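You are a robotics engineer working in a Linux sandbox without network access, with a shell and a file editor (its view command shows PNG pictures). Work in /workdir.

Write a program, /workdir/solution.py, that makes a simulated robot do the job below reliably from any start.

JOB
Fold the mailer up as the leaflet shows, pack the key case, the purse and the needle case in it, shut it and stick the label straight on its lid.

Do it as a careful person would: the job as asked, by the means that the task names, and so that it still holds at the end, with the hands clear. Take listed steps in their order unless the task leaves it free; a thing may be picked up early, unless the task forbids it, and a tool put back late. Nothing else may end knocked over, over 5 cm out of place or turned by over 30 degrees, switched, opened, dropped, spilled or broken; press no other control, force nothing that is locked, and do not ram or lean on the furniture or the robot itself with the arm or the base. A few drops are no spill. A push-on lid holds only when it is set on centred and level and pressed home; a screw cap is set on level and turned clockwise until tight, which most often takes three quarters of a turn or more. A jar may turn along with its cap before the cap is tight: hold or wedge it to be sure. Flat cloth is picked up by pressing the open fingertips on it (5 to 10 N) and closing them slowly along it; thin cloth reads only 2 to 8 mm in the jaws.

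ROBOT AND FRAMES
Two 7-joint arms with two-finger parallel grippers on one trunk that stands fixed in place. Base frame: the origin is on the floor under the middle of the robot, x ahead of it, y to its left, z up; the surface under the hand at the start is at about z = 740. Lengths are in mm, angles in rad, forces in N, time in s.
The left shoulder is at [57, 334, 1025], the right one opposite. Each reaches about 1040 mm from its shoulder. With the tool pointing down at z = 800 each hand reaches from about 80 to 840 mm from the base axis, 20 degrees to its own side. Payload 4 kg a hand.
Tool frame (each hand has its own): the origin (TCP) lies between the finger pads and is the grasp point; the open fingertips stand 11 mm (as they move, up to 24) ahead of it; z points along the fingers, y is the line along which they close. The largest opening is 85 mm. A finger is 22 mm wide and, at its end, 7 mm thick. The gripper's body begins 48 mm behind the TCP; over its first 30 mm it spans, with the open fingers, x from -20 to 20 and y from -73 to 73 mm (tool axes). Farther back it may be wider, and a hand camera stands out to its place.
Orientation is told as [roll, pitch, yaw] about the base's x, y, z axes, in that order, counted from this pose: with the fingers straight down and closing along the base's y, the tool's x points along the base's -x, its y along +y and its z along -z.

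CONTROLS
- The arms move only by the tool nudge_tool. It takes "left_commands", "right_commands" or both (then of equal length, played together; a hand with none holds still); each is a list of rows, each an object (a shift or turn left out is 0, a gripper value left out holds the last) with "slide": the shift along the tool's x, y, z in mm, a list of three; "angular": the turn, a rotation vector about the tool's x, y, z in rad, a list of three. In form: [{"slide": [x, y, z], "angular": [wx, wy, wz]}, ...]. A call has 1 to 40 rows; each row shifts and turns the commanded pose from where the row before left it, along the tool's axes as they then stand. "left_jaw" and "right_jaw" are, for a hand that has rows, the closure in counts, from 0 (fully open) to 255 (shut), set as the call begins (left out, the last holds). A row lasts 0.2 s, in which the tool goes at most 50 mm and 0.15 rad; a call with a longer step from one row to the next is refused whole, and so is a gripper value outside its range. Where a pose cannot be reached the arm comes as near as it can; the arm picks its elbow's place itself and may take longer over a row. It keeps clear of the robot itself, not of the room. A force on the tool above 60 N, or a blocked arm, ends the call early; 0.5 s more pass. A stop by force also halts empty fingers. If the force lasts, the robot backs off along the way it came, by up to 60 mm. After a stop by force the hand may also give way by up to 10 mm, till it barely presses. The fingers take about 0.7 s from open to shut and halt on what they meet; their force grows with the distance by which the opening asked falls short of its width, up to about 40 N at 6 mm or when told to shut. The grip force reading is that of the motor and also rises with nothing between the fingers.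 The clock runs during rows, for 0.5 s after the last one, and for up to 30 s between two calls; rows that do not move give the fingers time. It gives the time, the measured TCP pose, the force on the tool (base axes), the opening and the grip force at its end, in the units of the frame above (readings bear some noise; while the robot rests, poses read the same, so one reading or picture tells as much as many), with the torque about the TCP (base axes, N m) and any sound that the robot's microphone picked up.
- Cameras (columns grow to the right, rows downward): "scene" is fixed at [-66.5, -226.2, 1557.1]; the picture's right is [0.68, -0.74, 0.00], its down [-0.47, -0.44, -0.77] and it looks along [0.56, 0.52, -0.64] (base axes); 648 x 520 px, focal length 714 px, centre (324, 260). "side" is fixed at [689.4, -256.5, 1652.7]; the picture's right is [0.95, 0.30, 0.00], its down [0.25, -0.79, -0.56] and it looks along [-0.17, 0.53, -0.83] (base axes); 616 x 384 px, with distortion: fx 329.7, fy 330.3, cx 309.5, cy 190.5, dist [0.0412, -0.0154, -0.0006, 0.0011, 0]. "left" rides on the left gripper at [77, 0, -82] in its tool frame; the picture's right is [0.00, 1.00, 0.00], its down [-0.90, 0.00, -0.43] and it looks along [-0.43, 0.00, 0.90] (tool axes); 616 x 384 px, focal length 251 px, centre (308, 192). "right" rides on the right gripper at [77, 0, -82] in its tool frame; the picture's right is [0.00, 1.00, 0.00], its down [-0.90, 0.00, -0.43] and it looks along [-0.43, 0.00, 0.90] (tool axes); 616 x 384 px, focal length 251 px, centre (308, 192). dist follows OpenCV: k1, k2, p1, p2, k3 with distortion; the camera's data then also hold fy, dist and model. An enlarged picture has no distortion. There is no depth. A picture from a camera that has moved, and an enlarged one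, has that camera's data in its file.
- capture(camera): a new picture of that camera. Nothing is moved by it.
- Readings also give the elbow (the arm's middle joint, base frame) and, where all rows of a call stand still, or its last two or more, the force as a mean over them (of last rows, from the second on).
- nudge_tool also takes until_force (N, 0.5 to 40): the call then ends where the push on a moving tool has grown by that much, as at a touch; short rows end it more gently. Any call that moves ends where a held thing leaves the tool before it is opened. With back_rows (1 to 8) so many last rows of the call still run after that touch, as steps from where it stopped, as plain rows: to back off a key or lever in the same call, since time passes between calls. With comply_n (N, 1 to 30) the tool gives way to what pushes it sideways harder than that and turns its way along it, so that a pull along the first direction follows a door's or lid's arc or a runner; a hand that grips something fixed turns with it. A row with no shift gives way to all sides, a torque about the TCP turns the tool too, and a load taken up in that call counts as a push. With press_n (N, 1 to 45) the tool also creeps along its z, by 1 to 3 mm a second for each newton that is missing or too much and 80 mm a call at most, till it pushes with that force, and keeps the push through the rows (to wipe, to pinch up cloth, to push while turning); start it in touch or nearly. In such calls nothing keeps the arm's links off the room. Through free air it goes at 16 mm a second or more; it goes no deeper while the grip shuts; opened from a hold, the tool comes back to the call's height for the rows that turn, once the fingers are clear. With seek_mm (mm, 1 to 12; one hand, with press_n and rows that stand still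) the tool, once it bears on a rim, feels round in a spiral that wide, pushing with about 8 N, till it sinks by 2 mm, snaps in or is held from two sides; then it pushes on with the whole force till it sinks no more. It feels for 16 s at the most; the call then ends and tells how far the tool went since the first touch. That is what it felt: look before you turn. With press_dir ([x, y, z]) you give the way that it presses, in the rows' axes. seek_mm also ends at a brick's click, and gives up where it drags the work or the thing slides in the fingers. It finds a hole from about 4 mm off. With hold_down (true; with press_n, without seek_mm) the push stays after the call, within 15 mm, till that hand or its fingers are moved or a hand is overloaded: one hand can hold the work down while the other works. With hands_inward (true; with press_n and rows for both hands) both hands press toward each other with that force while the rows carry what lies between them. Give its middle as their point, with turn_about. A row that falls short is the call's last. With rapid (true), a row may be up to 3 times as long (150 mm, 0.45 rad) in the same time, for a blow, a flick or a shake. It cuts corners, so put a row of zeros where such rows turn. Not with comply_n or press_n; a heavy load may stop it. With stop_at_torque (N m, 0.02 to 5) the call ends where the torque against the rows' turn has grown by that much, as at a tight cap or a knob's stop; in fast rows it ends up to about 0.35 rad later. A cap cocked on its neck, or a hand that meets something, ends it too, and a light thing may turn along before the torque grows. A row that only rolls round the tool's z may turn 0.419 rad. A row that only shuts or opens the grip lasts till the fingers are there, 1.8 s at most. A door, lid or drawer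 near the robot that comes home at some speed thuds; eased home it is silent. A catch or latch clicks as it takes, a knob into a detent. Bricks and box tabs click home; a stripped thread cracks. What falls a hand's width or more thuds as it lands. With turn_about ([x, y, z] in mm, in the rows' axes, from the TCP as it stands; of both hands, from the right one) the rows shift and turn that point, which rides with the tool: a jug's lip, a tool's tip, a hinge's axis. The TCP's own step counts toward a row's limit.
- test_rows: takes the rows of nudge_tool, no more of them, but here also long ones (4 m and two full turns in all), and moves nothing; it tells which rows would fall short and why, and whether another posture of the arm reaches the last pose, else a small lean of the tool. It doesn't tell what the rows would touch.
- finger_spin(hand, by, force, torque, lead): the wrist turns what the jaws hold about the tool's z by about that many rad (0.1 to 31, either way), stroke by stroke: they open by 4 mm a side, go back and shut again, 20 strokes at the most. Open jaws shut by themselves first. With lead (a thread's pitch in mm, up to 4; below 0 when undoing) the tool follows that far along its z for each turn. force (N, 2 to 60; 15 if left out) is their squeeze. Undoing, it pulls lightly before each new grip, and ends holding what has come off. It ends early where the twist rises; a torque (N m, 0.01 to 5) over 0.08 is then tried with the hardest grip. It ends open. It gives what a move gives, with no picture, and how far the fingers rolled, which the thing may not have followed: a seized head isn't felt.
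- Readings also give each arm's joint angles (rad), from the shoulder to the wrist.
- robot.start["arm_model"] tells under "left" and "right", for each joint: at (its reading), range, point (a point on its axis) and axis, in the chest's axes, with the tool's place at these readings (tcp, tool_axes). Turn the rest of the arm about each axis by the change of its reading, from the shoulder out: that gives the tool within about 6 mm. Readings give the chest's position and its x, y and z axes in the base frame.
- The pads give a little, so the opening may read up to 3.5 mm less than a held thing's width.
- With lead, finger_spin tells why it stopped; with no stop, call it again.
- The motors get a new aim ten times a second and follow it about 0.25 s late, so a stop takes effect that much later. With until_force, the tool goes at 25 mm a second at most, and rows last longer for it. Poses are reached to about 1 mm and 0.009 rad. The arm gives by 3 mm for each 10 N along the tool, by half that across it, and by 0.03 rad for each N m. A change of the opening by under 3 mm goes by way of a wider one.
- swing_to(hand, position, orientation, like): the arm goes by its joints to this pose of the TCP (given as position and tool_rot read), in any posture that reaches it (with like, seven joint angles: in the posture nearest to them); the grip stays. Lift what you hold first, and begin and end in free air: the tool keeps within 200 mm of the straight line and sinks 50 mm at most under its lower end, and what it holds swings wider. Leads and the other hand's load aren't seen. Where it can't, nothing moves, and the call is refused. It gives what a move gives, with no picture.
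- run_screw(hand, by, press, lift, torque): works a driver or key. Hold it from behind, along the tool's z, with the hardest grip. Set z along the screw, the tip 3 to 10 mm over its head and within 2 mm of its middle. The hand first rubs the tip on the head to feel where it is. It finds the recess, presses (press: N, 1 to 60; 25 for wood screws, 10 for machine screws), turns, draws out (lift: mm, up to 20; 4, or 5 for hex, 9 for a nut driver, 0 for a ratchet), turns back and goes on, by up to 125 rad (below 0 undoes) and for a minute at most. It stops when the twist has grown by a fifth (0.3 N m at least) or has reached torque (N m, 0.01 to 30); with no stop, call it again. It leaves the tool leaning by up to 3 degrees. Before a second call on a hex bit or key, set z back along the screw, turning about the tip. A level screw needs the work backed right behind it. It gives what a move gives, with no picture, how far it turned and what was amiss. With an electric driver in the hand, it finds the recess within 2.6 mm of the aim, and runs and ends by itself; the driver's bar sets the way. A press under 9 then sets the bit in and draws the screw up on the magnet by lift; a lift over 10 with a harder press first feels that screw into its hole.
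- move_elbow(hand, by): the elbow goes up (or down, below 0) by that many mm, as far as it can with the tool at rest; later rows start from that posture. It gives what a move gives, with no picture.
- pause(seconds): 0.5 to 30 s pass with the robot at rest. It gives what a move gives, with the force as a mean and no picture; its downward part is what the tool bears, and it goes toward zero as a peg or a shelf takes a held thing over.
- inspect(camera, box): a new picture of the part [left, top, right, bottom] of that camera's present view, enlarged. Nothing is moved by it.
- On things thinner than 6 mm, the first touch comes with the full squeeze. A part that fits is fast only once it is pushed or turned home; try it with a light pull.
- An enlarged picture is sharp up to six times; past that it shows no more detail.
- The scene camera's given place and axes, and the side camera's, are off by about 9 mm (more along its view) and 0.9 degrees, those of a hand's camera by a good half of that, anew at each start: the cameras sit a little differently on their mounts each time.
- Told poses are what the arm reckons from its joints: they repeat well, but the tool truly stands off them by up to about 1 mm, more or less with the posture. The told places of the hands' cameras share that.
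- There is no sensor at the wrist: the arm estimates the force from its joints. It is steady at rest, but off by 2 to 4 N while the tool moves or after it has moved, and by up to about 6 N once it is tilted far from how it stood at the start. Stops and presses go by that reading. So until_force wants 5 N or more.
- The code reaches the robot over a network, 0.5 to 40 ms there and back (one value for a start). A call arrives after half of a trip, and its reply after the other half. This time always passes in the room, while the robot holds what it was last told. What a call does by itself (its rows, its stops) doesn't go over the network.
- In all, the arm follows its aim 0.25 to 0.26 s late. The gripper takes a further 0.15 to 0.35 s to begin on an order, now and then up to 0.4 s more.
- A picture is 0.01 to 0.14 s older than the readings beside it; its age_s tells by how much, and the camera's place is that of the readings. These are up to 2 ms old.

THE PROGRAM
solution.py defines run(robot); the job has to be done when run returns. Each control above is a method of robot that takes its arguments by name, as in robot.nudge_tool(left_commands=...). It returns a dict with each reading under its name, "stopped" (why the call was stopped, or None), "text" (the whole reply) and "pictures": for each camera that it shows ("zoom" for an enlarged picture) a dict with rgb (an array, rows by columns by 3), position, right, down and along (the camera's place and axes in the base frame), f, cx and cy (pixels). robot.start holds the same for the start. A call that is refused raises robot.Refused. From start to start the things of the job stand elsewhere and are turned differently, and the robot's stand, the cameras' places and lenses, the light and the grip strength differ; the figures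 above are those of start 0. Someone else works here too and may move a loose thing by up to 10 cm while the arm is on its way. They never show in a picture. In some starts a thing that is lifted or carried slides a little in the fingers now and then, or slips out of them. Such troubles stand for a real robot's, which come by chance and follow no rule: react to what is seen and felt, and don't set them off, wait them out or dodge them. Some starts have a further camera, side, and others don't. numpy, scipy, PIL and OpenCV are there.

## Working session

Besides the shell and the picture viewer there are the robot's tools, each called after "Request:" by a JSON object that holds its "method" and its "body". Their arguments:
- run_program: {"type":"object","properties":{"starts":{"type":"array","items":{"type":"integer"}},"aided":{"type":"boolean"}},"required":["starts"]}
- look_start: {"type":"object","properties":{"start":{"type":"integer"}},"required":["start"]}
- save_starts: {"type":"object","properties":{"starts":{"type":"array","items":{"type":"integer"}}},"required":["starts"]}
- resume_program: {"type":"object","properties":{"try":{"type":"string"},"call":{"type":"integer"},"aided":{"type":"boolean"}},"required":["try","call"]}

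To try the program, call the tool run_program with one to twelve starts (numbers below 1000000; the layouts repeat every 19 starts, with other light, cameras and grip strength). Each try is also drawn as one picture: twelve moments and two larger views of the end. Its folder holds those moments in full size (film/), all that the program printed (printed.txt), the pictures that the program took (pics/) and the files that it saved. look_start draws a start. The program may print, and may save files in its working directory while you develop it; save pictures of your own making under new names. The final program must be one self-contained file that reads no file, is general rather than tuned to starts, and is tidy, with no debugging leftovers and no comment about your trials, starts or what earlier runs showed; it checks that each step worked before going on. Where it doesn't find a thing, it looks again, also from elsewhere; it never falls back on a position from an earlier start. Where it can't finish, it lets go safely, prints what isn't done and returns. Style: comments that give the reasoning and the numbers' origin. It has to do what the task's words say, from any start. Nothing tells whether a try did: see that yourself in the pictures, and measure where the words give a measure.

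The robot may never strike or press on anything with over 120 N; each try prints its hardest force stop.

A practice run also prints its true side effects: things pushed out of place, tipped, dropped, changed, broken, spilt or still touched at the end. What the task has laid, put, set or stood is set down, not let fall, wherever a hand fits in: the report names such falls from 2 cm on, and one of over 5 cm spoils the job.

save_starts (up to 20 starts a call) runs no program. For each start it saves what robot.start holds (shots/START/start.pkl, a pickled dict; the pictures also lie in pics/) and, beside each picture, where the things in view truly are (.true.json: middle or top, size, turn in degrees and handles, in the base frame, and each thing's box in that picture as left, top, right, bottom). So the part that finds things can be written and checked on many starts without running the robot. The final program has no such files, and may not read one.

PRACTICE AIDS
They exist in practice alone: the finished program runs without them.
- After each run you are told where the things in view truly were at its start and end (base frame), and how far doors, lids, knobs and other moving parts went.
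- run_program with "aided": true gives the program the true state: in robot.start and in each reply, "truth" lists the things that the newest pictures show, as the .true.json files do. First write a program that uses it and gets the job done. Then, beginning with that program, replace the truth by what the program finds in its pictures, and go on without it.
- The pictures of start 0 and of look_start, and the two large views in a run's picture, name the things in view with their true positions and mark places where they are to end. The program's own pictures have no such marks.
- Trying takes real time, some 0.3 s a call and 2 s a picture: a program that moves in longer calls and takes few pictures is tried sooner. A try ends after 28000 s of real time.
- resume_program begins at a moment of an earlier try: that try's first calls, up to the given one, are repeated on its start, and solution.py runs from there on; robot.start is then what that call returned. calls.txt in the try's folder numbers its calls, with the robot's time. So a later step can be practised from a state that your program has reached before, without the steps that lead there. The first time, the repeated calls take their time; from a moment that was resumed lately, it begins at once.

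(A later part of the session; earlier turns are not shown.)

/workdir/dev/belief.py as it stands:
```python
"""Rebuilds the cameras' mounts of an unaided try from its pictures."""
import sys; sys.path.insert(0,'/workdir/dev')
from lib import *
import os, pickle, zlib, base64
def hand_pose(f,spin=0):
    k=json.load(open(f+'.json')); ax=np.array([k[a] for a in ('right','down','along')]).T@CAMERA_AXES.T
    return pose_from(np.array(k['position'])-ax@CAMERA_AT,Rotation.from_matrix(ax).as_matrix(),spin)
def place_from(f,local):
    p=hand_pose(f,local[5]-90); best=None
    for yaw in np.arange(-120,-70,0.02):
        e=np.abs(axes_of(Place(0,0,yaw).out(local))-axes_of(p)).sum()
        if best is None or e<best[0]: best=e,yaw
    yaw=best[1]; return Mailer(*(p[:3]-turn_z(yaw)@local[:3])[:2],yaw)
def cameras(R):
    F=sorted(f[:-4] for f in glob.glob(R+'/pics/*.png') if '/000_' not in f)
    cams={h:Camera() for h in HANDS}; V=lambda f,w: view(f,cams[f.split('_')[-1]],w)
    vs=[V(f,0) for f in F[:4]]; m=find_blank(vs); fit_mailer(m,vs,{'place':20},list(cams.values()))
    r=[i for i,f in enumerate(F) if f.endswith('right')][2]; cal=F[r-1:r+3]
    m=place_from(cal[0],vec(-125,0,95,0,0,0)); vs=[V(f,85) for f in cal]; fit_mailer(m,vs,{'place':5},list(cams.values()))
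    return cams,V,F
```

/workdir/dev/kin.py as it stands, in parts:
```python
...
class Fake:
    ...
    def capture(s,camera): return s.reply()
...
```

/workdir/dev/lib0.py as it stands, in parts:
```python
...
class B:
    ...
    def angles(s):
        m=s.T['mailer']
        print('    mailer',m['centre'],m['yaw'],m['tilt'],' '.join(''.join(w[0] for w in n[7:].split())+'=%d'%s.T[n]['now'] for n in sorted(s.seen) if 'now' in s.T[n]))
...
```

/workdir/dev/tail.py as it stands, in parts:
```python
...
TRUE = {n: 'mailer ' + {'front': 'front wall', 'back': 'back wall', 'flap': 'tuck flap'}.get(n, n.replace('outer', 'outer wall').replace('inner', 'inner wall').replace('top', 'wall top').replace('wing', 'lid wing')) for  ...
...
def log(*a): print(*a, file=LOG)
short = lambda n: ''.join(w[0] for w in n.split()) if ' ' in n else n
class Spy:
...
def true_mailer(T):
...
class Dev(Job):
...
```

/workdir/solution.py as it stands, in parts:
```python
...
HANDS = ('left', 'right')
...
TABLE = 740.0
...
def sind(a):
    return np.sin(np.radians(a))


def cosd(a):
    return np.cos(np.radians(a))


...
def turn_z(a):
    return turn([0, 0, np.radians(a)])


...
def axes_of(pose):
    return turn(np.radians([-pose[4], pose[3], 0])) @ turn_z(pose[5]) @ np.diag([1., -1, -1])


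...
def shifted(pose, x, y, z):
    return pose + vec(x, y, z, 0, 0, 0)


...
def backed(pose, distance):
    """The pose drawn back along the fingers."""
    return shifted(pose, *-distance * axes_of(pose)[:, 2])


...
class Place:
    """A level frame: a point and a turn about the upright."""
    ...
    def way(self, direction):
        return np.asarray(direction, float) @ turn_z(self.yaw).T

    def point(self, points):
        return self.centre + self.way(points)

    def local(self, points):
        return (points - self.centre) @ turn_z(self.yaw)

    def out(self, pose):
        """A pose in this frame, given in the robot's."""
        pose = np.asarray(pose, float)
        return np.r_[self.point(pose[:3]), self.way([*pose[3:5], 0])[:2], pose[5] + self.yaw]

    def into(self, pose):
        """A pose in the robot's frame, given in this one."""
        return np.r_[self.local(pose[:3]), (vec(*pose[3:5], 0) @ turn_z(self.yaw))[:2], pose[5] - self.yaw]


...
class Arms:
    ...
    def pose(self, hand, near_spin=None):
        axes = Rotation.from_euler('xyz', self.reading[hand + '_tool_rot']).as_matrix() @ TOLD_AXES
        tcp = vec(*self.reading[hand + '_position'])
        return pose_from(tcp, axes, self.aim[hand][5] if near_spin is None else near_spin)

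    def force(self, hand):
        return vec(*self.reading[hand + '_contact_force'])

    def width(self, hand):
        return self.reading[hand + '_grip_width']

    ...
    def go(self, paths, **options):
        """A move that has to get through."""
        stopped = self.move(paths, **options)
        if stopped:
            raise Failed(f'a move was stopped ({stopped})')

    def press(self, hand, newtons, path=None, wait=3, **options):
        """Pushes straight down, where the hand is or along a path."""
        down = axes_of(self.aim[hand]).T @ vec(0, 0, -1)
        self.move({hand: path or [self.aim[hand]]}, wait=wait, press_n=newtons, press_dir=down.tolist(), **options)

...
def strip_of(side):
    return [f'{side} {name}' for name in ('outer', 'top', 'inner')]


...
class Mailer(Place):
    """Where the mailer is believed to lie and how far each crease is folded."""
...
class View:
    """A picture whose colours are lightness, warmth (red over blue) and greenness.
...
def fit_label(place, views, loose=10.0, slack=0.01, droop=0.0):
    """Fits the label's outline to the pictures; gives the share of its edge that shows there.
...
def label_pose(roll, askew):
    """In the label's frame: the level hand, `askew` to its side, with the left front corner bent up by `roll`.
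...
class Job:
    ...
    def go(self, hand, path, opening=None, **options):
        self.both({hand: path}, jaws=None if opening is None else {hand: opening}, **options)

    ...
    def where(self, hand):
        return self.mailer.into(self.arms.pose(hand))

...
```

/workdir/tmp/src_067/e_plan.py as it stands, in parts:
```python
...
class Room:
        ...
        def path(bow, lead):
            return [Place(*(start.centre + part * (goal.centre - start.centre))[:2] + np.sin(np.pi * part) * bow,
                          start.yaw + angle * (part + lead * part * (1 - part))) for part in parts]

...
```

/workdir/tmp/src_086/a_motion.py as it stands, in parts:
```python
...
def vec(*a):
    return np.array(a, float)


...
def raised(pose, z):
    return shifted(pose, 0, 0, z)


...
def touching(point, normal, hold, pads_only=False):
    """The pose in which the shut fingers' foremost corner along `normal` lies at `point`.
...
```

```bash
cd /workdir; cat > tmp/mk087.py <<'E'
import sys; sys.path.insert(0,'/workdir/dev')
from belief import *
B={}
R='runs/086_start118'; cams,V,F=cameras(R); P=R+'/pics/'
m=place_from(P+'601_left',vec(15,50,185,0,0,90))
print(m.centre,m.yaw)
B[118]=dict(c=m.centre,yaw=m.yaw,cams={h:(c.mount,c.table) for h,c in cams.items()})
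p=hand_pose(P+'583_right',180); print('right at 583',p)
R='runs/086_start121'; cams,V,F=cameras(R); P=R+'/pics/'
m=place_from(P+'299_right',raised(touching(vec(242+12,0,-1),(-1,0,0),(0,0,90),pads_only=True),65))
print(m.centre,m.yaw)
B[121]=dict(c=m.centre,yaw=m.yaw,cams={h:(c.mount,c.table) for h,c in cams.items()})
open('tmp/B087.txt','wb').write(base64.b64encode(pickle.dumps(B)))
E
python tmp/mk087.py; cat src/b_model.py | sed -n 1,60p
```

```text
[603.6 241.3 740. ] -93.40000000000529
right at 583 [661.5  36.2 904.8 -70.5   7.   73.8]
[460.7 350.3 740. ] -98.32000000000431


# ------------------------------------------------------------------------------------------------ the things

def rectangle(u0, u1, v0, v1):
    return [(u0, v0), (u1, v0), (u1, v1), (u0, v1)]


def both_sides(points):
    return points + [(-u, v) for u, v in points[::-1]]


# The sizes below are measured on the things themselves; where they lie is always taken from pictures.
# Length, width and height of what is to be packed, the longest first, since they are stacked.
ITEMS = {'key case': (95, 48, 17), 'purse': (76, 52, 18), 'needle case': (70, 40, 16)}
# The 92 mm label lies on top of its feeder and juts out by 23 mm. Outlines count from the label's middle.
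LABEL, LABEL_HEIGHT = rectangle(-46, 46, -46, 46), 75.0
FEEDER, FEEDER_ROOM = rectangle(-60, 60, -23, 96), rectangle(-80, 80, -60, 116)


def item_outline(name, margin=0):
    u, v = vec(*ITEMS[name][:2]) / 2 + margin
    return rectangle(-u, u, -v, v)


# The flat blank: u runs to the right and v toward the lid, from the middle of the bottom.
# For each panel: the panel it hangs on, a point of its crease, the way it points, and its outline.
CARD = 3.0   # the board's thickness; its creases lie at half of that
PANELS = {
    'bottom': (None, None, None, both_sides([(98.2, -61.4), (98.2, 61.4)])),
    'front': ('bottom', (0, -61.4), (0, -1), both_sides(
        [(0.1, -119.5), (7.8, -122.7), (11, -130.5), (95, -130.5), (95, -61.4)])),
    'back': ('bottom', (0, 61.4), (0, 1), both_sides([(95, 61.4), (95, 130.2)])),
    'lid': ('back', (0, 130.2), (0, 1), both_sides([(87, 130.2), (87, 249.6)])),
    'flap': ('lid', (0, 249.6), (0, 1), both_sides(
        [(82.5, 249.6), (82.5, 289), (79.5, 300), (71.5, 308.5), (60, 311.5)])),
}
# These come in pairs and are given for the right side. Outer wall, top and inner wall make up a side's "strip".
EAR = [(95, 65), (148.5, 65), (152.5, 69), (152.5, 113.5), (127.5, 127), (95, 128.3)]
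SIDE_PANELS = {
    'outer': ('bottom', 98.2, [(98.2, -63.5), (167.3, -63.5), (167.3, 63.5), (98.2, 63.5)]),
    'top': ('outer', 167.3, [(167.3, -59.5), (174.1, -59.5), (174.1, 59.5), (167.3, 59.5)]),
    'inner': ('top', 174.1, [(174.1, -59.5), (242, -56.5), (242, -44), (245, -44), (245, -22), (242, -22),
                             (242, 22), (245, 22), (245, 44), (242, 44), (242, 56.5), (174.1, 59.5)]),
    'front ear': ('front', 95, [(u, -v) for u, v in EAR[::-1]]),
    'back ear': ('back', 95, EAR),
    'wing': ('lid', 87, [(87, 132), (103, 136), (125, 151), (140, 167), (149, 184), (149, 224), (87, 246)]),
}
PANELS.update({
    f'{side} {name}': (parent if parent in PANELS else f'{side} {parent}', (s * crease, 0), (s, 0),
                       [(s * u, v) for u, v in outline][::s])
    for side, s in SIDE.items() for name, (parent, crease, outline) in SIDE_PANELS.items()})
BLANK = [panel[3] for panel in PANELS.values()]

# The lines of that drawing by which the hands are placed.
SIDE_CREASE, EAR_CREASE, WING_CREASE = (SIDE_PANELS[name][1] for name in ('outer', 'back ear', 'wing'))
END_CREASE, LID_CREASE, FLAP_CREASE = (PANELS[name][1][1] for name in ('back', 'lid', 'flap'))
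FRONT_EDGE, FLAP_EDGE, STRIP_EDGE = -130.5, 311.5, 242.0
FLAP_LENGTH = FLAP_EDGE - FLAP_CREASE
END = {'front': -1, 'back': 1}
```

```bash
cd /workdir; cp tmp/extra.py tmp/extra_085.py; cat > tmp/extra.py <<E

B = pickle.loads(base64.b64decode('$(cat tmp/B087.txt)'))
E
cat >> tmp/extra.py <<'E'
def probe(job, what, cams=('scene', 'right', 'left')):
    spy = job.spy; T = {}
    for c in cams:
        spy.capture(camera=c); T.update(spy.new)
    t = true_mailer(T); a = job.arms; l = T.get('label')
    log(what, 't%.1f' % spy.t, t and (t.centre[:2], '%.1f' % t.yaw), 'tilt', T.get('mailer', {}).get('tilt'), {short(n): round(T[k]['now']) for n, k in TRUE.items() if k in T and abs(T[k]['now']) > 1 and 'right' in n and 'ear' not in n}, l and (l['centre'], l['yaw'], l['tilt'], l['foot_top_z']))
    state(job, what)
def state(job, what=''):
    a = job.arms; m = job.mailer
    for h in HANDS: log('    ', what, h, m.into(a.pose(h)), 'aim', m.into(a.aim[h])[:3], 'F', a.force(h) @ turn_z(m.yaw), 'w', a.width(h), np.round(a.reading[h + '_joint angles'], 2).tolist())
def p121(job):
    a = job.arms; m = job.mailer
    m.angles.update({'front':87,'back':87,'lid':1,'flap':10,'left front ear':87,'left back ear':87,'right front ear':87,'right back ear':87})
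    a.aim = {'left': a.pose('left', 90), 'right': a.pose('right', 0)}; job.holder = 'left', 0, 32
    probe(job, 'start')
    hand, s = 'right', 1
    job.go(hand, [(s * 255, 0, 60, 0, 0, 90)], 0)
    edge, inward, radius, hold, height = vec(242, 0, 0), vec(-1, 0, 0), 72, (0, 0, 90), 50
    def at(z, bite):
        arc = radius - np.sqrt(radius ** 2 - z ** 2)
        return touching(edge + (arc + bite) * inward + vec(0, 0, z - 1), inward, hold, pads_only=True)
    job.go(hand, [raised(at(0, -7), 15), raised(at(0, -7), 4), at(0, -7)], speed=60, wait=2, loaded=True); probe(job, 'down', ('right',))
    job.go(hand, [at(0, 7)], speed=30, wait=2, loaded=True); probe(job, 'bite', ('right',))
    job.go(hand, [at(0, 10)], speed=30, wait=2, loaded=True); state(job, 'bite10')
    job.go(hand, [at(0, -7)], speed=30, wait=2, loaded=True); state(job, 'back')
    for z in (4, 2, 1, 0, -1, -2, -3, -4):
        job.go(hand, [raised(at(0, -7), z)], speed=30, wait=2, loaded=True); log('z', z, job.where(hand)[:3], a.force(hand) @ turn_z(m.yaw))
    job.go(hand, [raised(at(0, -7), 30)])
    probe(job, 'end')
def p118(job):
    a = job.arms; m = job.mailer; arms = a
    a.aim = {'left': a.pose('left', 0), 'right': a.pose('right', 90)}
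    z = axes_of(a.aim['right'])[:, 2]; askew = 5 * round((np.degrees(np.arctan2(z[1], z[0])) - m.yaw - 90) / 5); log('askew', askew)
    spot = aim = Place(*m.point((20, 0, 0))[:2], m.yaw, TABLE + 72)
    def lay(roll, slope, up=0): return aim.out(shifted(label_pose(roll, askew), 0, 61 * (1 - cosd(slope)), 61 * sind(slope) + up))
    def tap(u, v, up): return spot.out((u, v, up, 0, 0, 90))
    a.aim['right'] = a.pose('right', lay(0, 28, 15)[5]); log('aim', a.aim['right'], lay(0, 28, 15))
    a.aim['right'] = lay(0, 28, 15)
    probe(job, 'start')
    x, y, z = spot.point((0, 5, 32)); expected = Place(x, y, spot.yaw, z)
    v = View(job.spy.capture(camera='left')['pictures']['left'], job.cameras['left'], 85); held = Place(x, y, spot.yaw, z); log(fit_label(held, [v], slack=3, droop=24), expected.local(held.centre), held.yaw - spot.yaw)
    aim = Place(*expected.point(held.local(spot.centre))[:2], 2 * spot.yaw - held.yaw, spot.centre[2])
    arms.go({'right': [lay(0, 28, 15)]}, speed=50); probe(job, 'corrected', ('left',))
    arms.go({'right': [lay(*leg) for leg in ((0, 28), (0, 22), (8, 16), (16, 10), (24, 5), (30, 0))]}, speed=15, spin_rate=15, loaded=True, wait=1); probe(job, 'laid')
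    arms.go({'left': [tap(0, 28, 90), tap(0, 28, 4)]}, jaws={'left': 0}); probe(job, 'left down', ('left',))
    arms.press('left', 8, hold_down=True); probe(job, 'tacked', ('left',))
    loose = lay(36, 0, 2)
    arms.go({'right': [loose]}, jaws={'right': 6}, wait=3, loaded=True); probe(job, 'loose', ('left',))
    arms.go({'right': [backed(loose, 25)]}, speed=25); probe(job, 'backed')
    arms.go({'right': [shifted(backed(loose, 120), 0, -150, 60)]}); probe(job, 'away')
def run(robot):
    spy = Spy(robot); job = Dev(spy); n = 121 if robot.start['left_grip_width'] < 10 else 118
    job.mailer = Mailer(*B[n]['c'][:2], B[n]['yaw'])
    for h in HANDS: job.cameras[h].mount, job.cameras[h].table = B[n]['cams'][h]
    try: (p121 if n == 121 else p118)(job)
    except Exception: log(traceback.format_exc())
    finally: pickle.dump(job.records, open('records.pkl', 'wb')); pickle.dump(spy.trace, open('trace.pkl', 'wb'))
E
cat src/*.py dev/tail.py tmp/extra.py > solution.py; python -m py_compile solution.py && python -m pyflakes solution.py 2>/dev/null | head
```

```text
(no output)
```

Request:
{"method": "resume_program", "body": {"try": "086_start121", "call": 250, "aided": true}}

```text
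start 121: the program ran to its end; ended at 498 s after 22 calls; force stops 0; side effects: or box is still touched; picture: runs/087_start121/film.png
truly, at the start (base frame, mm): mailer middle [446.0, 264.0, 741.0], turned 30.0 degrees; key case middle [495.0, 624.0, 748.0], turned -154.0 degrees; mailer inside top [444.0, 267.0, 743.0], turned 30.0 degrees; purse middle [650.0, 711.0, 749.0], turned 152.0 degrees; needle case middle [645.0, 597.0, 748.0], turned -52.0 degrees; label middle [583.0, -4.0, 815.0], turned -73.0 degrees; mailer left front ear middle [388.0, 120.0, 741.0], turned to -0.0 degrees (shut 90.0, open 0.0); mailer right lid wing middle [449.0, 485.0, 741.0], turned to 0.0 degrees (shut 90.0, open 0.0); mailer left wall top middle [298.0, 178.0, 741.0], turned to -0.0 degrees (shut 90.0, open 0.0); mailer left inner wall middle [266.0, 160.0, 741.0], turned to -0.0 degrees (shut 90.0, open 0.0); mailer left outer wall middle [331.0, 197.0, 741.0], turned to -0.0 degrees (shut 90.0, open 0.0); mailer right back ear middle [505.0, 407.0, 741.0], turned to 0.0 degrees (shut 90.0, open 0.0); mailer front wall middle [494.0, 181.0, 741.0], turned to 0.0 degrees (shut 90.0, open 0.0); label feeder middle [618.0, 6.0, 777.0], turned -73.0 degrees; top frame middle [415.0, -205.0, 761.0], turned -90.0 degrees; mailer tuck flap middle [306.0, 507.0, 741.0], turned to -0.0 degrees (shut 90.0, open 0.0)
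truly, at the end (base frame, mm): mailer middle [460.0, 351.0, 741.0], turned -98.0 degrees; key case middle [486.0, 680.0, 748.0], turned -90.0 degrees; mailer inside top [464.0, 350.0, 743.0], turned -98.0 degrees; purse middle [650.0, 711.0, 749.0], turned 152.0 degrees; needle case middle [645.0, 597.0, 748.0], turned -52.0 degrees; label middle [583.0, -4.0, 815.0], turned -73.0 degrees; mailer left front ear middle [437.0, 452.0, 777.0], turned to 86.5 degrees (shut 90.0, open 0.0); mailer left back ear middle [510.0, 442.0, 777.0], turned to 86.3 degrees (shut 90.0, open 0.0); mailer right inner wall middle [431.0, 145.0, 742.0], turned to 0.3 degrees (shut 90.0, open 0.0); mailer front wall middle [396.0, 360.0, 776.0], turned to 84.8 degrees (shut 90.0, open 0.0); mailer back wall middle [524.0, 342.0, 776.0], turned to 85.1 degrees (shut 90.0, open 0.0); mailer left outer wall middle [479.0, 483.0, 742.0], turned to 0.1 degrees (shut 90.0, open 0.0); mailer right wall top middle [436.0, 182.0, 742.0], turned to -0.3 degrees (shut 90.0, open 0.0); mailer left wall top middle [484.0, 520.0, 742.0], turned to 0.0 degrees (shut 90.0, open 0.0); mailer right outer wall middle [442.0, 219.0, 742.0], turned to 0.0 degrees (shut 90.0, open 0.0); mailer lid middle [531.0, 341.0, 870.0], turned to 0.6 degrees (shut 90.0, open 0.0)
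truly, parts that move: mailer left front ear turns from 90 (shut) to 0 (open) degrees: -0 at the start, -18 to 146.9 on the way, 86.5 at the end; mailer right lid wing turns from 90 (shut) to 0 (open) degrees: 0 at the start, 0 to 0.4 on the way, 0.3 at the end; mailer left wall top turns from 90 (shut) to 0 (open) degrees: -0 at the start, -0 to 0.3 on the way, 0 at the end; mailer left inner wall turns from 90 (shut) to 0 (open) degrees: -0 at the start, -0.1 to -0 on the way, -0.1 at the end; mailer left outer wall turns from 90 (shut) to 0 (open) degrees: -0 at the start, -0 to 0.4 on the way, 0.1 at the end; mailer right back ear turns from 90 (shut) to 0 (open) degrees: 0 at the start, -22.3 to 152.8 on the way, 90.4 at the end; mailer front wall turns from 90 (shut) to 0 (open) degrees: 0 at the start, 0 to 143 on the way, 84.8 at the end; mailer tuck flap turns from 90 (shut) to 0 (open) degrees: -0 at the start, -13.9 to 89.9 on the way, 10.7 at the end
```

```bash
cd /workdir; cat runs/087_start121/log.txt
```

```text
start t0.0 (array([460.1, 350.7]), '-98.1') tilt 0 {} ([583.0, -4.0, 815.0], -73.0, 0, [814.0, 816.0])
     start left [-43.2  -4.1   4.7 -14.3  -0.3 180.6] aim [-43.2  -4.1   4.7] F [ 2.6 -4.7 32.9] w 0.0 [-0.6, 0.78, -0.38, 1.87, 0.06, 0.64, -1.18]
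     start right [229.2   1.4 101.6   0.2  -0.1  90.4] aim [229.2   1.4 101.6] F [-0.7 -0.5 -2.4] w 0.0 [0.94, 0.8, 0.11, 1.24, -0.09, 1.1, -0.96]
down t484.5 (array([460. , 350.8]), '-98.1') tilt 0 {} ([583.0, -4.0, 815.0], -73.0, 0, [814.0, 816.0])
     down left [-43.2  -4.1   4.7 -14.3  -0.4 180.7] aim [-43.2  -4.2   4.7] F [ 1.8 -4.5 33.1] w 0.0 [-0.6, 0.78, -0.38, 1.87, 0.06, 0.64, -1.18]
     down right [255.6  -0.8  -0.3  -0.3   0.2  90.4] aim [255.3  -0.1  -1. ] F [-0.6 -1.7  3.6] w 0.0 [0.92, 0.91, 0.09, 1.4, -0.1, 0.84, -0.93]
bite t486.0 (array([460. , 350.8]), '-98.1') tilt 0 {} ([583.0, -4.0, 815.0], -73.0, 0, [814.0, 816.0])
     bite left [-43.2  -4.1   4.7 -14.3  -0.4 180.7] aim [-43.2  -4.2   4.7] F [ 1.2 -4.7 32.8] w 0.0 [-0.6, 0.78, -0.38, 1.87, 0.06, 0.64, -1.18]
     bite right [246.3   0.1  -0.5  -1.    0.2  90.3] aim [241.3  -0.   -1. ] F [ 8.8 -2.1  1.9] w 0.0 [0.93, 0.93, 0.1, 1.35, -0.1, 0.88, -0.95]
     bite10 left [-43.2  -4.1   4.7 -14.3  -0.4 180.7] aim [-43.2  -4.2   4.7] F [ 1.3 -4.4 33.3] w 0.0 [-0.6, 0.78, -0.38, 1.87, 0.06, 0.64, -1.18]
     bite10 right [245.9   0.1  -0.5  -1.1   0.3  89.9] aim [238.3   0.   -1. ] F [12.6 -3.4  5.5] w 0.0 [0.93, 0.93, 0.1, 1.35, -0.1, 0.89, -0.95]
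     back left [-43.2  -4.1   4.7 -14.3  -0.3 180.6] aim [-43.1  -4.3   4.7] F [ 1.8 -4.5 31.4] w 0.0 [-0.6, 0.78, -0.38, 1.87, 0.06, 0.64, -1.18]
     back right [255.2  -1.3  -0.7  -0.1   0.2  90.2] aim [255.4  -0.   -1. ] F [-4.5 -1.9  1.2] w 0.0 [0.92, 0.9, 0.09, 1.41, -0.1, 0.84, -0.93]
z 4 [255.6  -0.4   2.9] [-2.2 -0.  -1.2]
z 2 [255.   -0.6   1.1] [-2.  -1.4 -1.1]
z 1 [255.3  -0.8   0.2] [-2.9 -0.5 -1.2]
z 0 [254.9  -0.7  -0.4] [-2.6  0.3  1.7]
z -1 [254.9  -0.7  -0.4] [-2.  -0.7  2.5]
z -2 [254.9  -0.7  -0.4] [-1.9 -1.1  4. ]
z -3 [254.9  -0.7  -0.4] [-1.2 -1.2  5.7]
z -4 [254.9  -0.7  -0.4] [-0.6 -1.5  7.4]
end t498.3 (array([460., 351.]), '-98.3') tilt 0 {} ([583.0, -4.0, 815.0], -73.0, 0, [814.0, 816.0])
     end left [-43.2  -4.1   4.7 -14.3  -0.3 180.6] aim [-43.1  -4.4   4.7] F [ 1.  -5.3 30.1] w 0.0 [-0.6, 0.78, -0.38, 1.87, 0.06, 0.64, -1.18]
     end right [256.1  -0.6  28.9  -0.1   0.2  90.2] aim [255.3   0.   29. ] F [-1.8 -2.2 -2.7] w 0.0 [0.92, 0.86, 0.1, 1.4, -0.1, 0.9, -0.93]
```

```bash
cd /workdir; python - <<'E'
s=open('tmp/extra.py').read()
a=s.index("    job.go(hand, [raised(at(0, -7), 15)"); b=s.index("def p118")
s=s[:a]+'''    def L(w):
        job.spy.capture(camera='right'); T = job.spy.new
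        log(w, 't%.1f' % job.spy.t, job.where(hand), 'aim', m.into(a.aim[hand])[:3], 'F', a.force(hand) @ turn_z(m.yaw), 'w', a.width(hand), [T.get(TRUE[n], {}).get('now') for n in strip_of('right')])
    for attempt in range(3):
        job.go(hand, [raised(at(0, -7), 15), raised(at(0, -7), 4), at(0, -7)], speed=60, wait=2, loaded=True); idle = a.force(hand); L('down')
        bite = 7.0 + attempt
        job.go(hand, [at(0, bite)], speed=30, wait=2, loaded=True); L('bite')
        for k, rise in enumerate((np.arange(1, 13), np.arange(14, height + 1, 2))):
            push = (idle - a.force(hand)) @ m.way(inward)
            bite += np.clip((13 - push) * 0.6, -1, 4); log('push %.1f bite %.1f' % (push, bite))
            for part in (np.array_split(rise, 6) if attempt == 1 and k == 0 else [rise]):
                job.go(hand, [at(z, bite) for z in part], speed=30, loaded=True); L('rise %d' % part[-1])
        job.go(hand, [at(height, -5), raised(at(0, -12), height + 15)], speed=60); L('left')
        if job.spy.new.get(TRUE['right inner'], {}).get('now', 0) > 6: break
'''+s[b:]
open('tmp/extra.py','w').write(s)
E
cat src/*.py dev/tail.py tmp/extra.py > solution.py; python -m py_compile solution.py
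```

```text
(no output)
```

Request:
{"method": "resume_program", "body": {"try": "086_start121", "call": 250, "aided": true}}

```text
start 121: the program ran to its end; ended at 495 s after 14 calls; force stops 0; side effects: or box is still touched; picture: runs/088_start121/film.png
truly, at the start (base frame, mm): mailer middle [446.0, 264.0, 741.0], turned 30.0 degrees; key case middle [495.0, 624.0, 748.0], turned -154.0 degrees; mailer inside top [444.0, 267.0, 743.0], turned 30.0 degrees; purse middle [650.0, 711.0, 749.0], turned 152.0 degrees; needle case middle [645.0, 597.0, 748.0], turned -52.0 degrees; label middle [583.0, -4.0, 815.0], turned -73.0 degrees; mailer left front ear middle [388.0, 120.0, 741.0], turned to -0.0 degrees (shut 90.0, open 0.0); mailer right lid wing middle [449.0, 485.0, 741.0], turned to 0.0 degrees (shut 90.0, open 0.0); mailer left wall top middle [298.0, 178.0, 741.0], turned to -0.0 degrees (shut 90.0, open 0.0); mailer left inner wall middle [266.0, 160.0, 741.0], turned to -0.0 degrees (shut 90.0, open 0.0); mailer left outer wall middle [331.0, 197.0, 741.0], turned to -0.0 degrees (shut 90.0, open 0.0); mailer right back ear middle [505.0, 407.0, 741.0], turned to 0.0 degrees (shut 90.0, open 0.0); mailer front wall middle [494.0, 181.0, 741.0], turned to 0.0 degrees (shut 90.0, open 0.0); label feeder middle [618.0, 6.0, 777.0], turned -73.0 degrees; top frame middle [415.0, -205.0, 761.0], turned -90.0 degrees; mailer tuck flap middle [306.0, 507.0, 741.0], turned to -0.0 degrees (shut 90.0, open 0.0)
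truly, at the end (base frame, mm): mailer middle [461.0, 352.0, 741.0], turned -98.0 degrees; key case middle [486.0, 680.0, 748.0], turned -90.0 degrees; mailer inside top [465.0, 351.0, 743.0], turned -98.0 degrees; purse middle [650.0, 711.0, 749.0], turned 152.0 degrees; needle case middle [645.0, 597.0, 748.0], turned -52.0 degrees; label middle [583.0, -4.0, 815.0], turned -73.0 degrees; mailer left front ear middle [437.0, 453.0, 777.0], turned to 86.5 degrees (shut 90.0, open 0.0); mailer left back ear middle [511.0, 443.0, 777.0], turned to 86.3 degrees (shut 90.0, open 0.0); mailer front wall middle [397.0, 361.0, 776.0], turned to 84.8 degrees (shut 90.0, open 0.0); mailer back wall middle [525.0, 343.0, 776.0], turned to 84.9 degrees (shut 90.0, open 0.0); mailer left outer wall middle [479.0, 484.0, 742.0], turned to 0.1 degrees (shut 90.0, open 0.0); mailer right inner wall middle [432.0, 147.0, 750.0], turned to 14.7 degrees (shut 90.0, open 0.0); mailer right wall top middle [437.0, 183.0, 742.0], turned to -0.7 degrees (shut 90.0, open 0.0); mailer left wall top middle [484.0, 521.0, 742.0], turned to 0.0 degrees (shut 90.0, open 0.0); mailer lid middle [532.0, 342.0, 870.0], turned to 0.6 degrees (shut 90.0, open 0.0); mailer left lid wing middle [548.0, 454.0, 870.0], turned to 0.3 degrees (shut 90.0, open 0.0)
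truly, parts that move: mailer left front ear turns from 90 (shut) to 0 (open) degrees: -0 at the start, -0 to 86.5 on the way, 86.5 at the end; mailer right lid wing turns from 90 (shut) to 0 (open) degrees: 0 at the start, 0 to 0.3 on the way, 0.3 at the end; mailer left wall top turns from 90 (shut) to 0 (open) degrees: -0 at the start, -0 to -0 on the way, 0 at the end; mailer left inner wall turns from 90 (shut) to 0 (open) degrees: -0 at the start, -0 to -0 on the way, -0 at the end; mailer left outer wall turns from 90 (shut) to 0 (open) degrees: -0 at the start, -0 to 0.1 on the way, 0.1 at the end; mailer right back ear turns from 90 (shut) to 0 (open) degrees: 0 at the start, 0 to 0 on the way, 0 at the end; mailer front wall turns from 90 (shut) to 0 (open) degrees: 0 at the start, 0 to 84.8 on the way, 84.8 at the end; mailer tuck flap turns from 90 (shut) to 0 (open) degrees: -0 at the start, -0 to -0 on the way, -0 at the end
```

```bash
cd /workdir; cat runs/088_start121/log.txt
```

```text
start t0.0 (array([460.1, 350.7]), '-98.1') tilt 0 {} ([583.0, -4.0, 815.0], -73.0, 0, [814.0, 816.0])
     start left [-43.3  -4.    4.7 -14.3  -0.3 180.6] aim [-43.3  -4.    4.7] F [ 2.6 -4.7 32.9] w 0.0 [-0.6, 0.78, -0.38, 1.87, 0.06, 0.64, -1.18]
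     start right [229.2   1.4 101.5   0.2  -0.1  90.4] aim [229.2   1.4 101.5] F [-0.7 -0.5 -2.4] w 0.0 [0.94, 0.8, 0.11, 1.24, -0.09, 1.1, -0.96]
down t484.5 [255.4  -0.6  -0.5  -0.3   0.1  90.4] aim [255.3  -0.1  -1. ] F [-1.3 -0.5  1.9] w 0.0 [0.0, -0.3, 0.3]
bite t486.0 [246.4  -0.4  -0.3  -0.9   0.2  90.3] aim [241.3  -0.   -1. ] F [ 8.4 -2.   1.7] w 0.0 [0.0, -0.3, 0.3]
push 9.7 bite 9.0
rise 12 t488.9 [245.6  -0.3   8.6  -1.2   0.4  90.2] aim [238.4  -0.1  11. ] F [ 6.2 -1.8 -1.8] w 0.0 [0.0, 3.6, 3.7]
push 7.6 bite 12.2
rise 50 t493.2 [221.4  -0.1  51.6  -0.6   0.2  89.9] aim [216.9  -0.2  49. ] F [10.  -2.1  5.2] w 0.0 [-0.1, 10.6, 39.8]
left t494.8 [260.9  -0.4  63.8  -0.    0.1  90.2] aim [260.3  -0.1  64. ] F [-2.1 -1.6 -2. ] w 0.0 [None, -0.7, 14.7]
```

```bash
cd /workdir; cat > tmp/t9.py <<'E'
import sys; sys.path.insert(0,'/workdir/dev')
from belief import *
P='runs/086_start121/pics/'
for n in ('291_right','299_right','307_right','314_right','322_right'): print(n, hand_pose(P+n,0)-vec(0,0,740,0,0,0))
# z of the hand in the looks after a prise, in all unaided runs (aim 64 for strips, 52 for front wall and flap)
for R in sorted(glob.glob('runs/078_start*')+glob.glob('runs/086_start*')):
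    out=[]
    for f in sorted(glob.glob(R+'/pics/*.json')):
        if '000_' in f: continue
        p=hand_pose(f[:-5],0); z=p[2]-740
        if abs(z-64)<4 and np.hypot(*p[3:5])<3: out.append('%s:%.1f'%(f.split('/')[-1][:5],z-64))
        elif abs(z-52)<4 and np.hypot(*p[3:5])<7: out.append('[%s:%.1f]'%(f.split('/')[-1][:5],z-52))
    print(R[5:],*out)
E
python tmp/t9.py
```

```text
291_right [428.6 122.7 101.2  -0.1  -0.1  -7.9]
299_right [423.1  92.7  65.1  -0.   -0.1  -8.3]
307_right [422.6  93.2  64.7  -0.   -0.1  -8.3]
314_right [422.5  92.2  64.8  -0.   -0.1  -8.3]
322_right [422.5  92.3  65.4  -0.1  -0.   -7.9]
078_start100 [105_l:1.1] [114_l:1.4] [142_l:1.1] 286_r:-0.7 346_l:0.2
078_start101 [122_l:0.8] [150_l:0.9] 292_r:-1.1 354_l:0.5
078_start102 [137_l:0.1] [164_l:1.1] 308_r:-0.2 369_l:0.4
078_start103 [124_l:0.6] [152_l:0.9] 296_r:-0.6 373_l:0.5
078_start104 [101_l:-0.7] [130_l:0.3] 276_r:0.2 342_l:-0.4
078_start105 [109_l:-0.5] [137_l:1.0] 282_r:-0.3 348_l:0.3
078_start106 [135_l:0.1] [162_l:1.3] 305_r:-0.2
078_start107 [126_l:-0.8] [153_l:-0.7] 295_r:-0.6 358_l:0.0
078_start108 [129_l:-0.8] [156_l:1.8] 299_r:-0.7 374_l:0.7
078_start109 [128_l:-1.0] [156_l:0.7] 301_r:-0.8 367_l:0.5
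078_start110 [124_l:0.8] [151_l:0.4] 296_r:0.2 355_l:0.4
078_start111 [103_l:-0.5] [131_l:2.6] 278_r:-0.1 341_l:0.5
086_start112 [074_l:-0.7] [103_l:0.2] 247_r:-0.9 306_l:-0.2
086_start113 [096_l:-0.2] [125_l:2.0] 270_r:-1.5 333_l:0.3
086_start114 [073_l:-0.3] [102_l:0.2] 252_r:0.1 316_l:0.9
086_start115 [125_l:1.4] [153_l:0.9] 300_r:-0.6 364_l:0.6
086_start116 [097_l:-0.5] [126_l:1.4] 271_r:-0.7 289_r:-0.4 352_l:-0.0
086_start117 [155_l:-0.5] [182_l:1.2] 322_r:-0.3 383_l:-0.2
086_start118 [129_l:-0.6] [156_l:0.9] 299_r:-0.0 363_l:0.1
086_start119 [100_l:0.2] [129_l:0.5] 276_r:-0.6 335_l:-0.4
086_start120 [123_l:-0.4] [150_l:1.0] 293_r:-0.2 357_l:0.8
086_start121 [130_l:0.3] [156_l:0.5] 299_r:1.1 307_r:0.7 314_r:0.8 322_r:1.4
086_start122 [125_l:0.4] [153_l:1.8] 299_r:1.3 361_l:0.7
086_start123 [101_l:0.4] [129_l:2.0] 276_r:-0.3 341_l:0.2
```

```bash
cd /workdir; python - <<'E'
s=open('tmp/extra.py').read()
a=s.index("    hand, s = 'right', 1"); b=s.index("def p118")
s=s[:a]+'''    hand, s = 'right', 1
    a.aim['right'] = raised(a.aim['right'], -1.3)
    job.go(hand, [(s * 255, 0, 60, 0, 0, 90)], 0)
    edge, inward, radius, hold, height = vec(242, 0, 0), vec(-1, 0, 0), 72, (0, 0, 90), 50
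    def at(z, bite):
        arc = radius - np.sqrt(radius ** 2 - z ** 2)
        return touching(edge + (arc + bite) * inward + vec(0, 0, z - 1), inward, hold, pads_only=True)
    def L(w):
        job.spy.capture(camera='right'); T = job.spy.new
        log(w, 't%.1f' % job.spy.t, job.where(hand), 'aim', m.into(a.aim[hand])[:3], 'F', a.force(hand) @ turn_z(m.yaw), 'w', a.width(hand), [T.get(TRUE[n], {}).get('now') for n in strip_of('right')])
        return T.get(TRUE['right inner'], {}).get('now', 0) + T.get(TRUE['right top'], {}).get('now', 0)
    for dz, b0 in ((0, 7), (0, 8), (1, 7), (0.5, 7), (0, 9), (0, 10), (-1, 7), (-2, 7), (-3, 7), (-2, 10), (1.5, 7)):
        log('=== dz', dz, 'bite', b0)
        job.go(hand, [raised(at(0, -7), 15), raised(at(0, -7), 4), raised(at(0, -7), dz)], speed=60, wait=2, loaded=True); idle = a.force(hand); log('down', job.where(hand), idle @ turn_z(m.yaw))
        bite = b0
        job.go(hand, [raised(at(0, bite), dz)], speed=30, wait=2, loaded=True); log('bite', job.where(hand), a.force(hand) @ turn_z(m.yaw))
        push = (idle - a.force(hand)) @ m.way(inward)
        bite += np.clip((13 - push) * 0.6, -1, 4); log('push %.1f bite %.1f' % (push, bite))
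        job.go(hand, [at(z, bite) for z in np.arange(1 + min(dz, 1), 13)], speed=30, loaded=True); L('rise')
        job.go(hand, [at(12, -5), raised(at(0, -12), 25)], speed=60)
'''+s[b:]
open('tmp/extra.py','w').write(s)
E
cat src/*.py dev/tail.py tmp/extra.py > solution.py; python -m py_compile solution.py
```

```text
(no output)
```

Request:
{"method": "resume_program", "body": {"try": "086_start121", "call": 250, "aided": true}}

```text
start 121: the program ran to its end; ended at 564 s after 59 calls; force stops 0; side effects: or box is still touched; picture: runs/089_start121/film.png
truly, at the start (base frame, mm): mailer middle [446.0, 264.0, 741.0], turned 30.0 degrees; key case middle [495.0, 624.0, 748.0], turned -154.0 degrees; mailer inside top [444.0, 267.0, 743.0], turned 30.0 degrees; purse middle [650.0, 711.0, 749.0], turned 152.0 degrees; needle case middle [645.0, 597.0, 748.0], turned -52.0 degrees; label middle [583.0, -4.0, 815.0], turned -73.0 degrees; mailer left front ear middle [388.0, 120.0, 741.0], turned to -0.0 degrees (shut 90.0, open 0.0); mailer right lid wing middle [449.0, 485.0, 741.0], turned to 0.0 degrees (shut 90.0, open 0.0); mailer left wall top middle [298.0, 178.0, 741.0], turned to -0.0 degrees (shut 90.0, open 0.0); mailer left inner wall middle [266.0, 160.0, 741.0], turned to -0.0 degrees (shut 90.0, open 0.0); mailer left outer wall middle [331.0, 197.0, 741.0], turned to -0.0 degrees (shut 90.0, open 0.0); mailer right back ear middle [505.0, 407.0, 741.0], turned to 0.0 degrees (shut 90.0, open 0.0); mailer front wall middle [494.0, 181.0, 741.0], turned to 0.0 degrees (shut 90.0, open 0.0); label feeder middle [618.0, 6.0, 777.0], turned -73.0 degrees; top frame middle [415.0, -205.0, 761.0], turned -90.0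 degrees; mailer tuck flap middle [306.0, 507.0, 741.0], turned to -0.0 degrees (shut 90.0, open 0.0)
truly, at the end (base frame, mm): mailer middle [462.0, 353.0, 741.0], turned -98.0 degrees; key case middle [486.0, 680.0, 748.0], turned -90.0 degrees; mailer inside top [466.0, 352.0, 743.0], turned -98.0 degrees; purse middle [650.0, 711.0, 749.0], turned 152.0 degrees; needle case middle [645.0, 597.0, 748.0], turned -52.0 degrees; label middle [583.0, -4.0, 815.0], turned -73.0 degrees; mailer left front ear middle [438.0, 453.0, 777.0], turned to 86.5 degrees (shut 90.0, open 0.0); mailer left back ear middle [512.0, 443.0, 777.0], turned to 86.3 degrees (shut 90.0, open 0.0); mailer right inner wall middle [433.0, 146.0, 743.0], turned to 0.9 degrees (shut 90.0, open 0.0); mailer front wall middle [398.0, 362.0, 776.0], turned to 84.7 degrees (shut 90.0, open 0.0); mailer back wall middle [526.0, 344.0, 776.0], turned to 85.1 degrees (shut 90.0, open 0.0); mailer left outer wall middle [480.0, 484.0, 742.0], turned to 0.1 degrees (shut 90.0, open 0.0); mailer right wall top middle [438.0, 183.0, 742.0], turned to 0.8 degrees (shut 90.0, open 0.0); mailer left wall top middle [485.0, 522.0, 742.0], turned to 0.0 degrees (shut 90.0, open 0.0); mailer right outer wall middle [443.0, 221.0, 742.0], turned to 0.3 degrees (shut 90.0, open 0.0); mailer lid middle [533.0, 343.0, 870.0], turned to 0.6 degrees (shut 90.0, open 0.0)
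truly, parts that move: mailer left front ear turns from 90 (shut) to 0 (open) degrees: -0 at the start, -0 to 86.5 on the way, 86.5 at the end; mailer right lid wing turns from 90 (shut) to 0 (open) degrees: 0 at the start, 0 to 0.3 on the way, 0.3 at the end; mailer left wall top turns from 90 (shut) to 0 (open) degrees: -0 at the start, -0 to -0 on the way, 0 at the end; mailer left inner wall turns from 90 (shut) to 0 (open) degrees: -0 at the start, -0 to -0 on the way, -0 at the end; mailer left outer wall turns from 90 (shut) to 0 (open) degrees: -0 at the start, -0 to 0.1 on the way, 0.1 at the end; mailer right back ear turns from 90 (shut) to 0 (open) degrees: 0 at the start, 0 to 0 on the way, 0 at the end; mailer front wall turns from 90 (shut) to 0 (open) degrees: 0 at the start, 0 to 84.8 on the way, 84.7 at the end; mailer tuck flap turns from 90 (shut) to 0 (open) degrees: -0 at the start, -0 to -0 on the way, -0 at the end
```

```bash
cd /workdir; cat runs/089_start121/log.txt
```

```text
start t0.0 (array([460.1, 350.7]), '-98.1') tilt 0 {} ([583.0, -4.0, 815.0], -73.0, 0, [814.0, 816.0])
     start left [-43.3  -4.    4.7 -14.3  -0.3 180.6] aim [-43.3  -4.    4.7] F [ 2.6 -4.7 32.9] w 0.0 [-0.6, 0.78, -0.38, 1.87, 0.06, 0.64, -1.18]
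     start right [229.2   1.4 101.5   0.2  -0.1  90.4] aim [229.2   1.4 101.5] F [-0.7 -0.5 -2.4] w 0.0 [0.94, 0.8, 0.11, 1.24, -0.09, 1.1, -0.96]
=== dz 0 bite 7
down [255.5  -0.3   0.   -0.4   0.2  90.4] [-0.1 -1.1 -0.2]
bite [241.7   0.8   2.3  -0.3  -0.1  90.3] [ 2.3 -0.7  1.2]
push 2.5 bite 11.0
rise t488.9 [236.5  -0.6  11.9  -0.2   0.1  90.4] aim [236.3  -0.1  11. ] F [-2.3 -0.7 -1.5] w 0.0 [0.0, -0.3, 0.3]
=== dz 0 bite 8
down [255.4  -0.9   0.3  -0.2   0.1  90.4] [-2.1 -0.6 -1.3]
bite [246.4  -0.6  -0.1  -1.    0.2  90.2] [ 8.5 -1.2  1.2]
push 10.6 bite 9.4
rise t496.1 [245.3  -0.2   9.6  -1.2   0.2  90.1] aim [238.1  -0.1  11. ] F [ 7.  -0.7 -3.3] w 0.0 [-0.0, 3.9, 4.1]
=== dz 1 bite 7
down [254.3  -0.2  -0.4  -0.2   0.   89.9] [-1.4 -0.3 -0.4]
bite [246.1   0.2  -0.6  -1.    0.1  89.7] [ 8.9 -2.5  1.3]
push 10.2 bite 8.7
rise t503.4 [245.    0.7   8.4  -1.1   0.2  89.8] aim [238.8   0.2  11. ] F [ 7.4 -0.  -2. ] w 0.0 [-0.0, 4.7, 4.8]
=== dz 0.5 bite 7
down [254.7  -0.7  -0.5  -0.2   0.   89.9] [-2.8 -0.3  0.1]
bite [246.6  -0.1  -0.6  -1.    0.1  89.7] [ 9.1 -2.4  4.1]
push 11.9 bite 7.6
rise t510.6 [245.9  -0.1   8.   -0.9   0.4  89.6] aim [239.7  -0.1  11.5] F [ 7.4 -4.3 -2.5] w 0.0 [1.0, 3.3, 3.2]
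=== dz 0 bite 9
down [254.5  -0.4  -0.5   0.    0.1  89.7] [-1.1 -0.5  0.5]
bite [246.5   0.2  -0.5  -1.    0.2  89.5] [13.9 -2.6  2.8]
push 15.1 bite 8.0
rise t517.9 [244.9   0.3   8.8  -0.8   0.3  89.6] aim [239.4  -0.   11. ] F [ 7.8 -3.2 -2.9] w 0.0 [0.5, 4.2, 4.3]
=== dz 0 bite 10
down [254.3  -0.6  -0.4   0.1  -0.   89.7] [-2.6 -1.   1.4]
bite [246.6  -0.   -0.4  -1.1   0.3  89.5] [14.2 -2.3  5. ]
push 16.8 bite 9.0
rise t525.1 [246.   -0.1   7.6  -1.1   0.3  89.6] aim [238.5  -0.1  11. ] F [ 8.6 -3.2 -3.7] w 0.0 [-0.0, 4.1, 4.2]
=== dz -1 bite 7
down [254.4  -0.3  -0.5   0.    0.1  89.7] [-0.7 -0.7  4.1]
bite [246.6   0.3  -0.8  -0.7   0.2  89.5] [11.5 -2.9  6.1]
push 12.2 bite 7.5
rise t532.6 [245.    0.2   8.2  -0.8   0.3  89.5] aim [239.9  -0.2  11. ] F [ 6.8 -1.8 -1.9] w 0.0 [0.2, 4.4, 4.4]
=== dz -2 bite 7
down [254.6  -1.   -0.6   0.1   0.1  89.7] [-0.8 -1.9  5.2]
bite [246.4   0.6  -0.5  -0.7   0.1  89.5] [10.3 -3.   6.6]
push 11.2 bite 8.1
rise t540.2 [245.5   0.9   8.5  -0.8   0.2  89.6] aim [239.3   0.   11. ] F [ 7.2 -0.9 -3.3] w 0.0 [1.1, 3.5, 3.4]
=== dz -3 bite 7
down [254.1  -0.6  -0.7   0.1  -0.   89.7] [-0.2 -0.9  5.8]
bite [246.9   1.1  -0.5  -0.7   0.1  89.5] [11.  -4.7  8.7]
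push 11.2 bite 8.1
rise t548.0 [245.6   0.7   8.2  -0.8   0.2  89.5] aim [239.3  -0.1  11. ] F [ 8.8  0.4 -1.1] w 0.0 [0.9, 3.6, 3.6]
=== dz -2 bite 10
down [254.8  -0.6  -0.5   0.    0.1  89.7] [ 0.6 -1.4  4.1]
bite [246.5   0.8  -0.5  -1.    0.2  89.4] [13.1 -4.6  8.8]
push 12.5 bite 10.3
rise t555.7 [244.9   0.9   7.9  -1.    0.3  89.5] aim [237.1  -0.   11. ] F [10.5 -1.4 -2.8] w 0.0 [-0.0, 4.4, 4.6]
=== dz 1.5 bite 7
down [254.3  -0.8   0.5   0.    0.1  89.7] [-2.6 -1.7 -0.9]
bite [246.6  -0.5  -0.4  -0.8   0.3  89.6] [ 8.6 -1.4  0.9]
push 11.2 bite 8.1
rise t562.7 [245.9  -0.7   8.   -1.    0.4  89.6] aim [239.6  -0.3  11. ] F [ 7.7 -4.3 -2.1] w 0.0 [-0.0, 4.0, 4.1]
```

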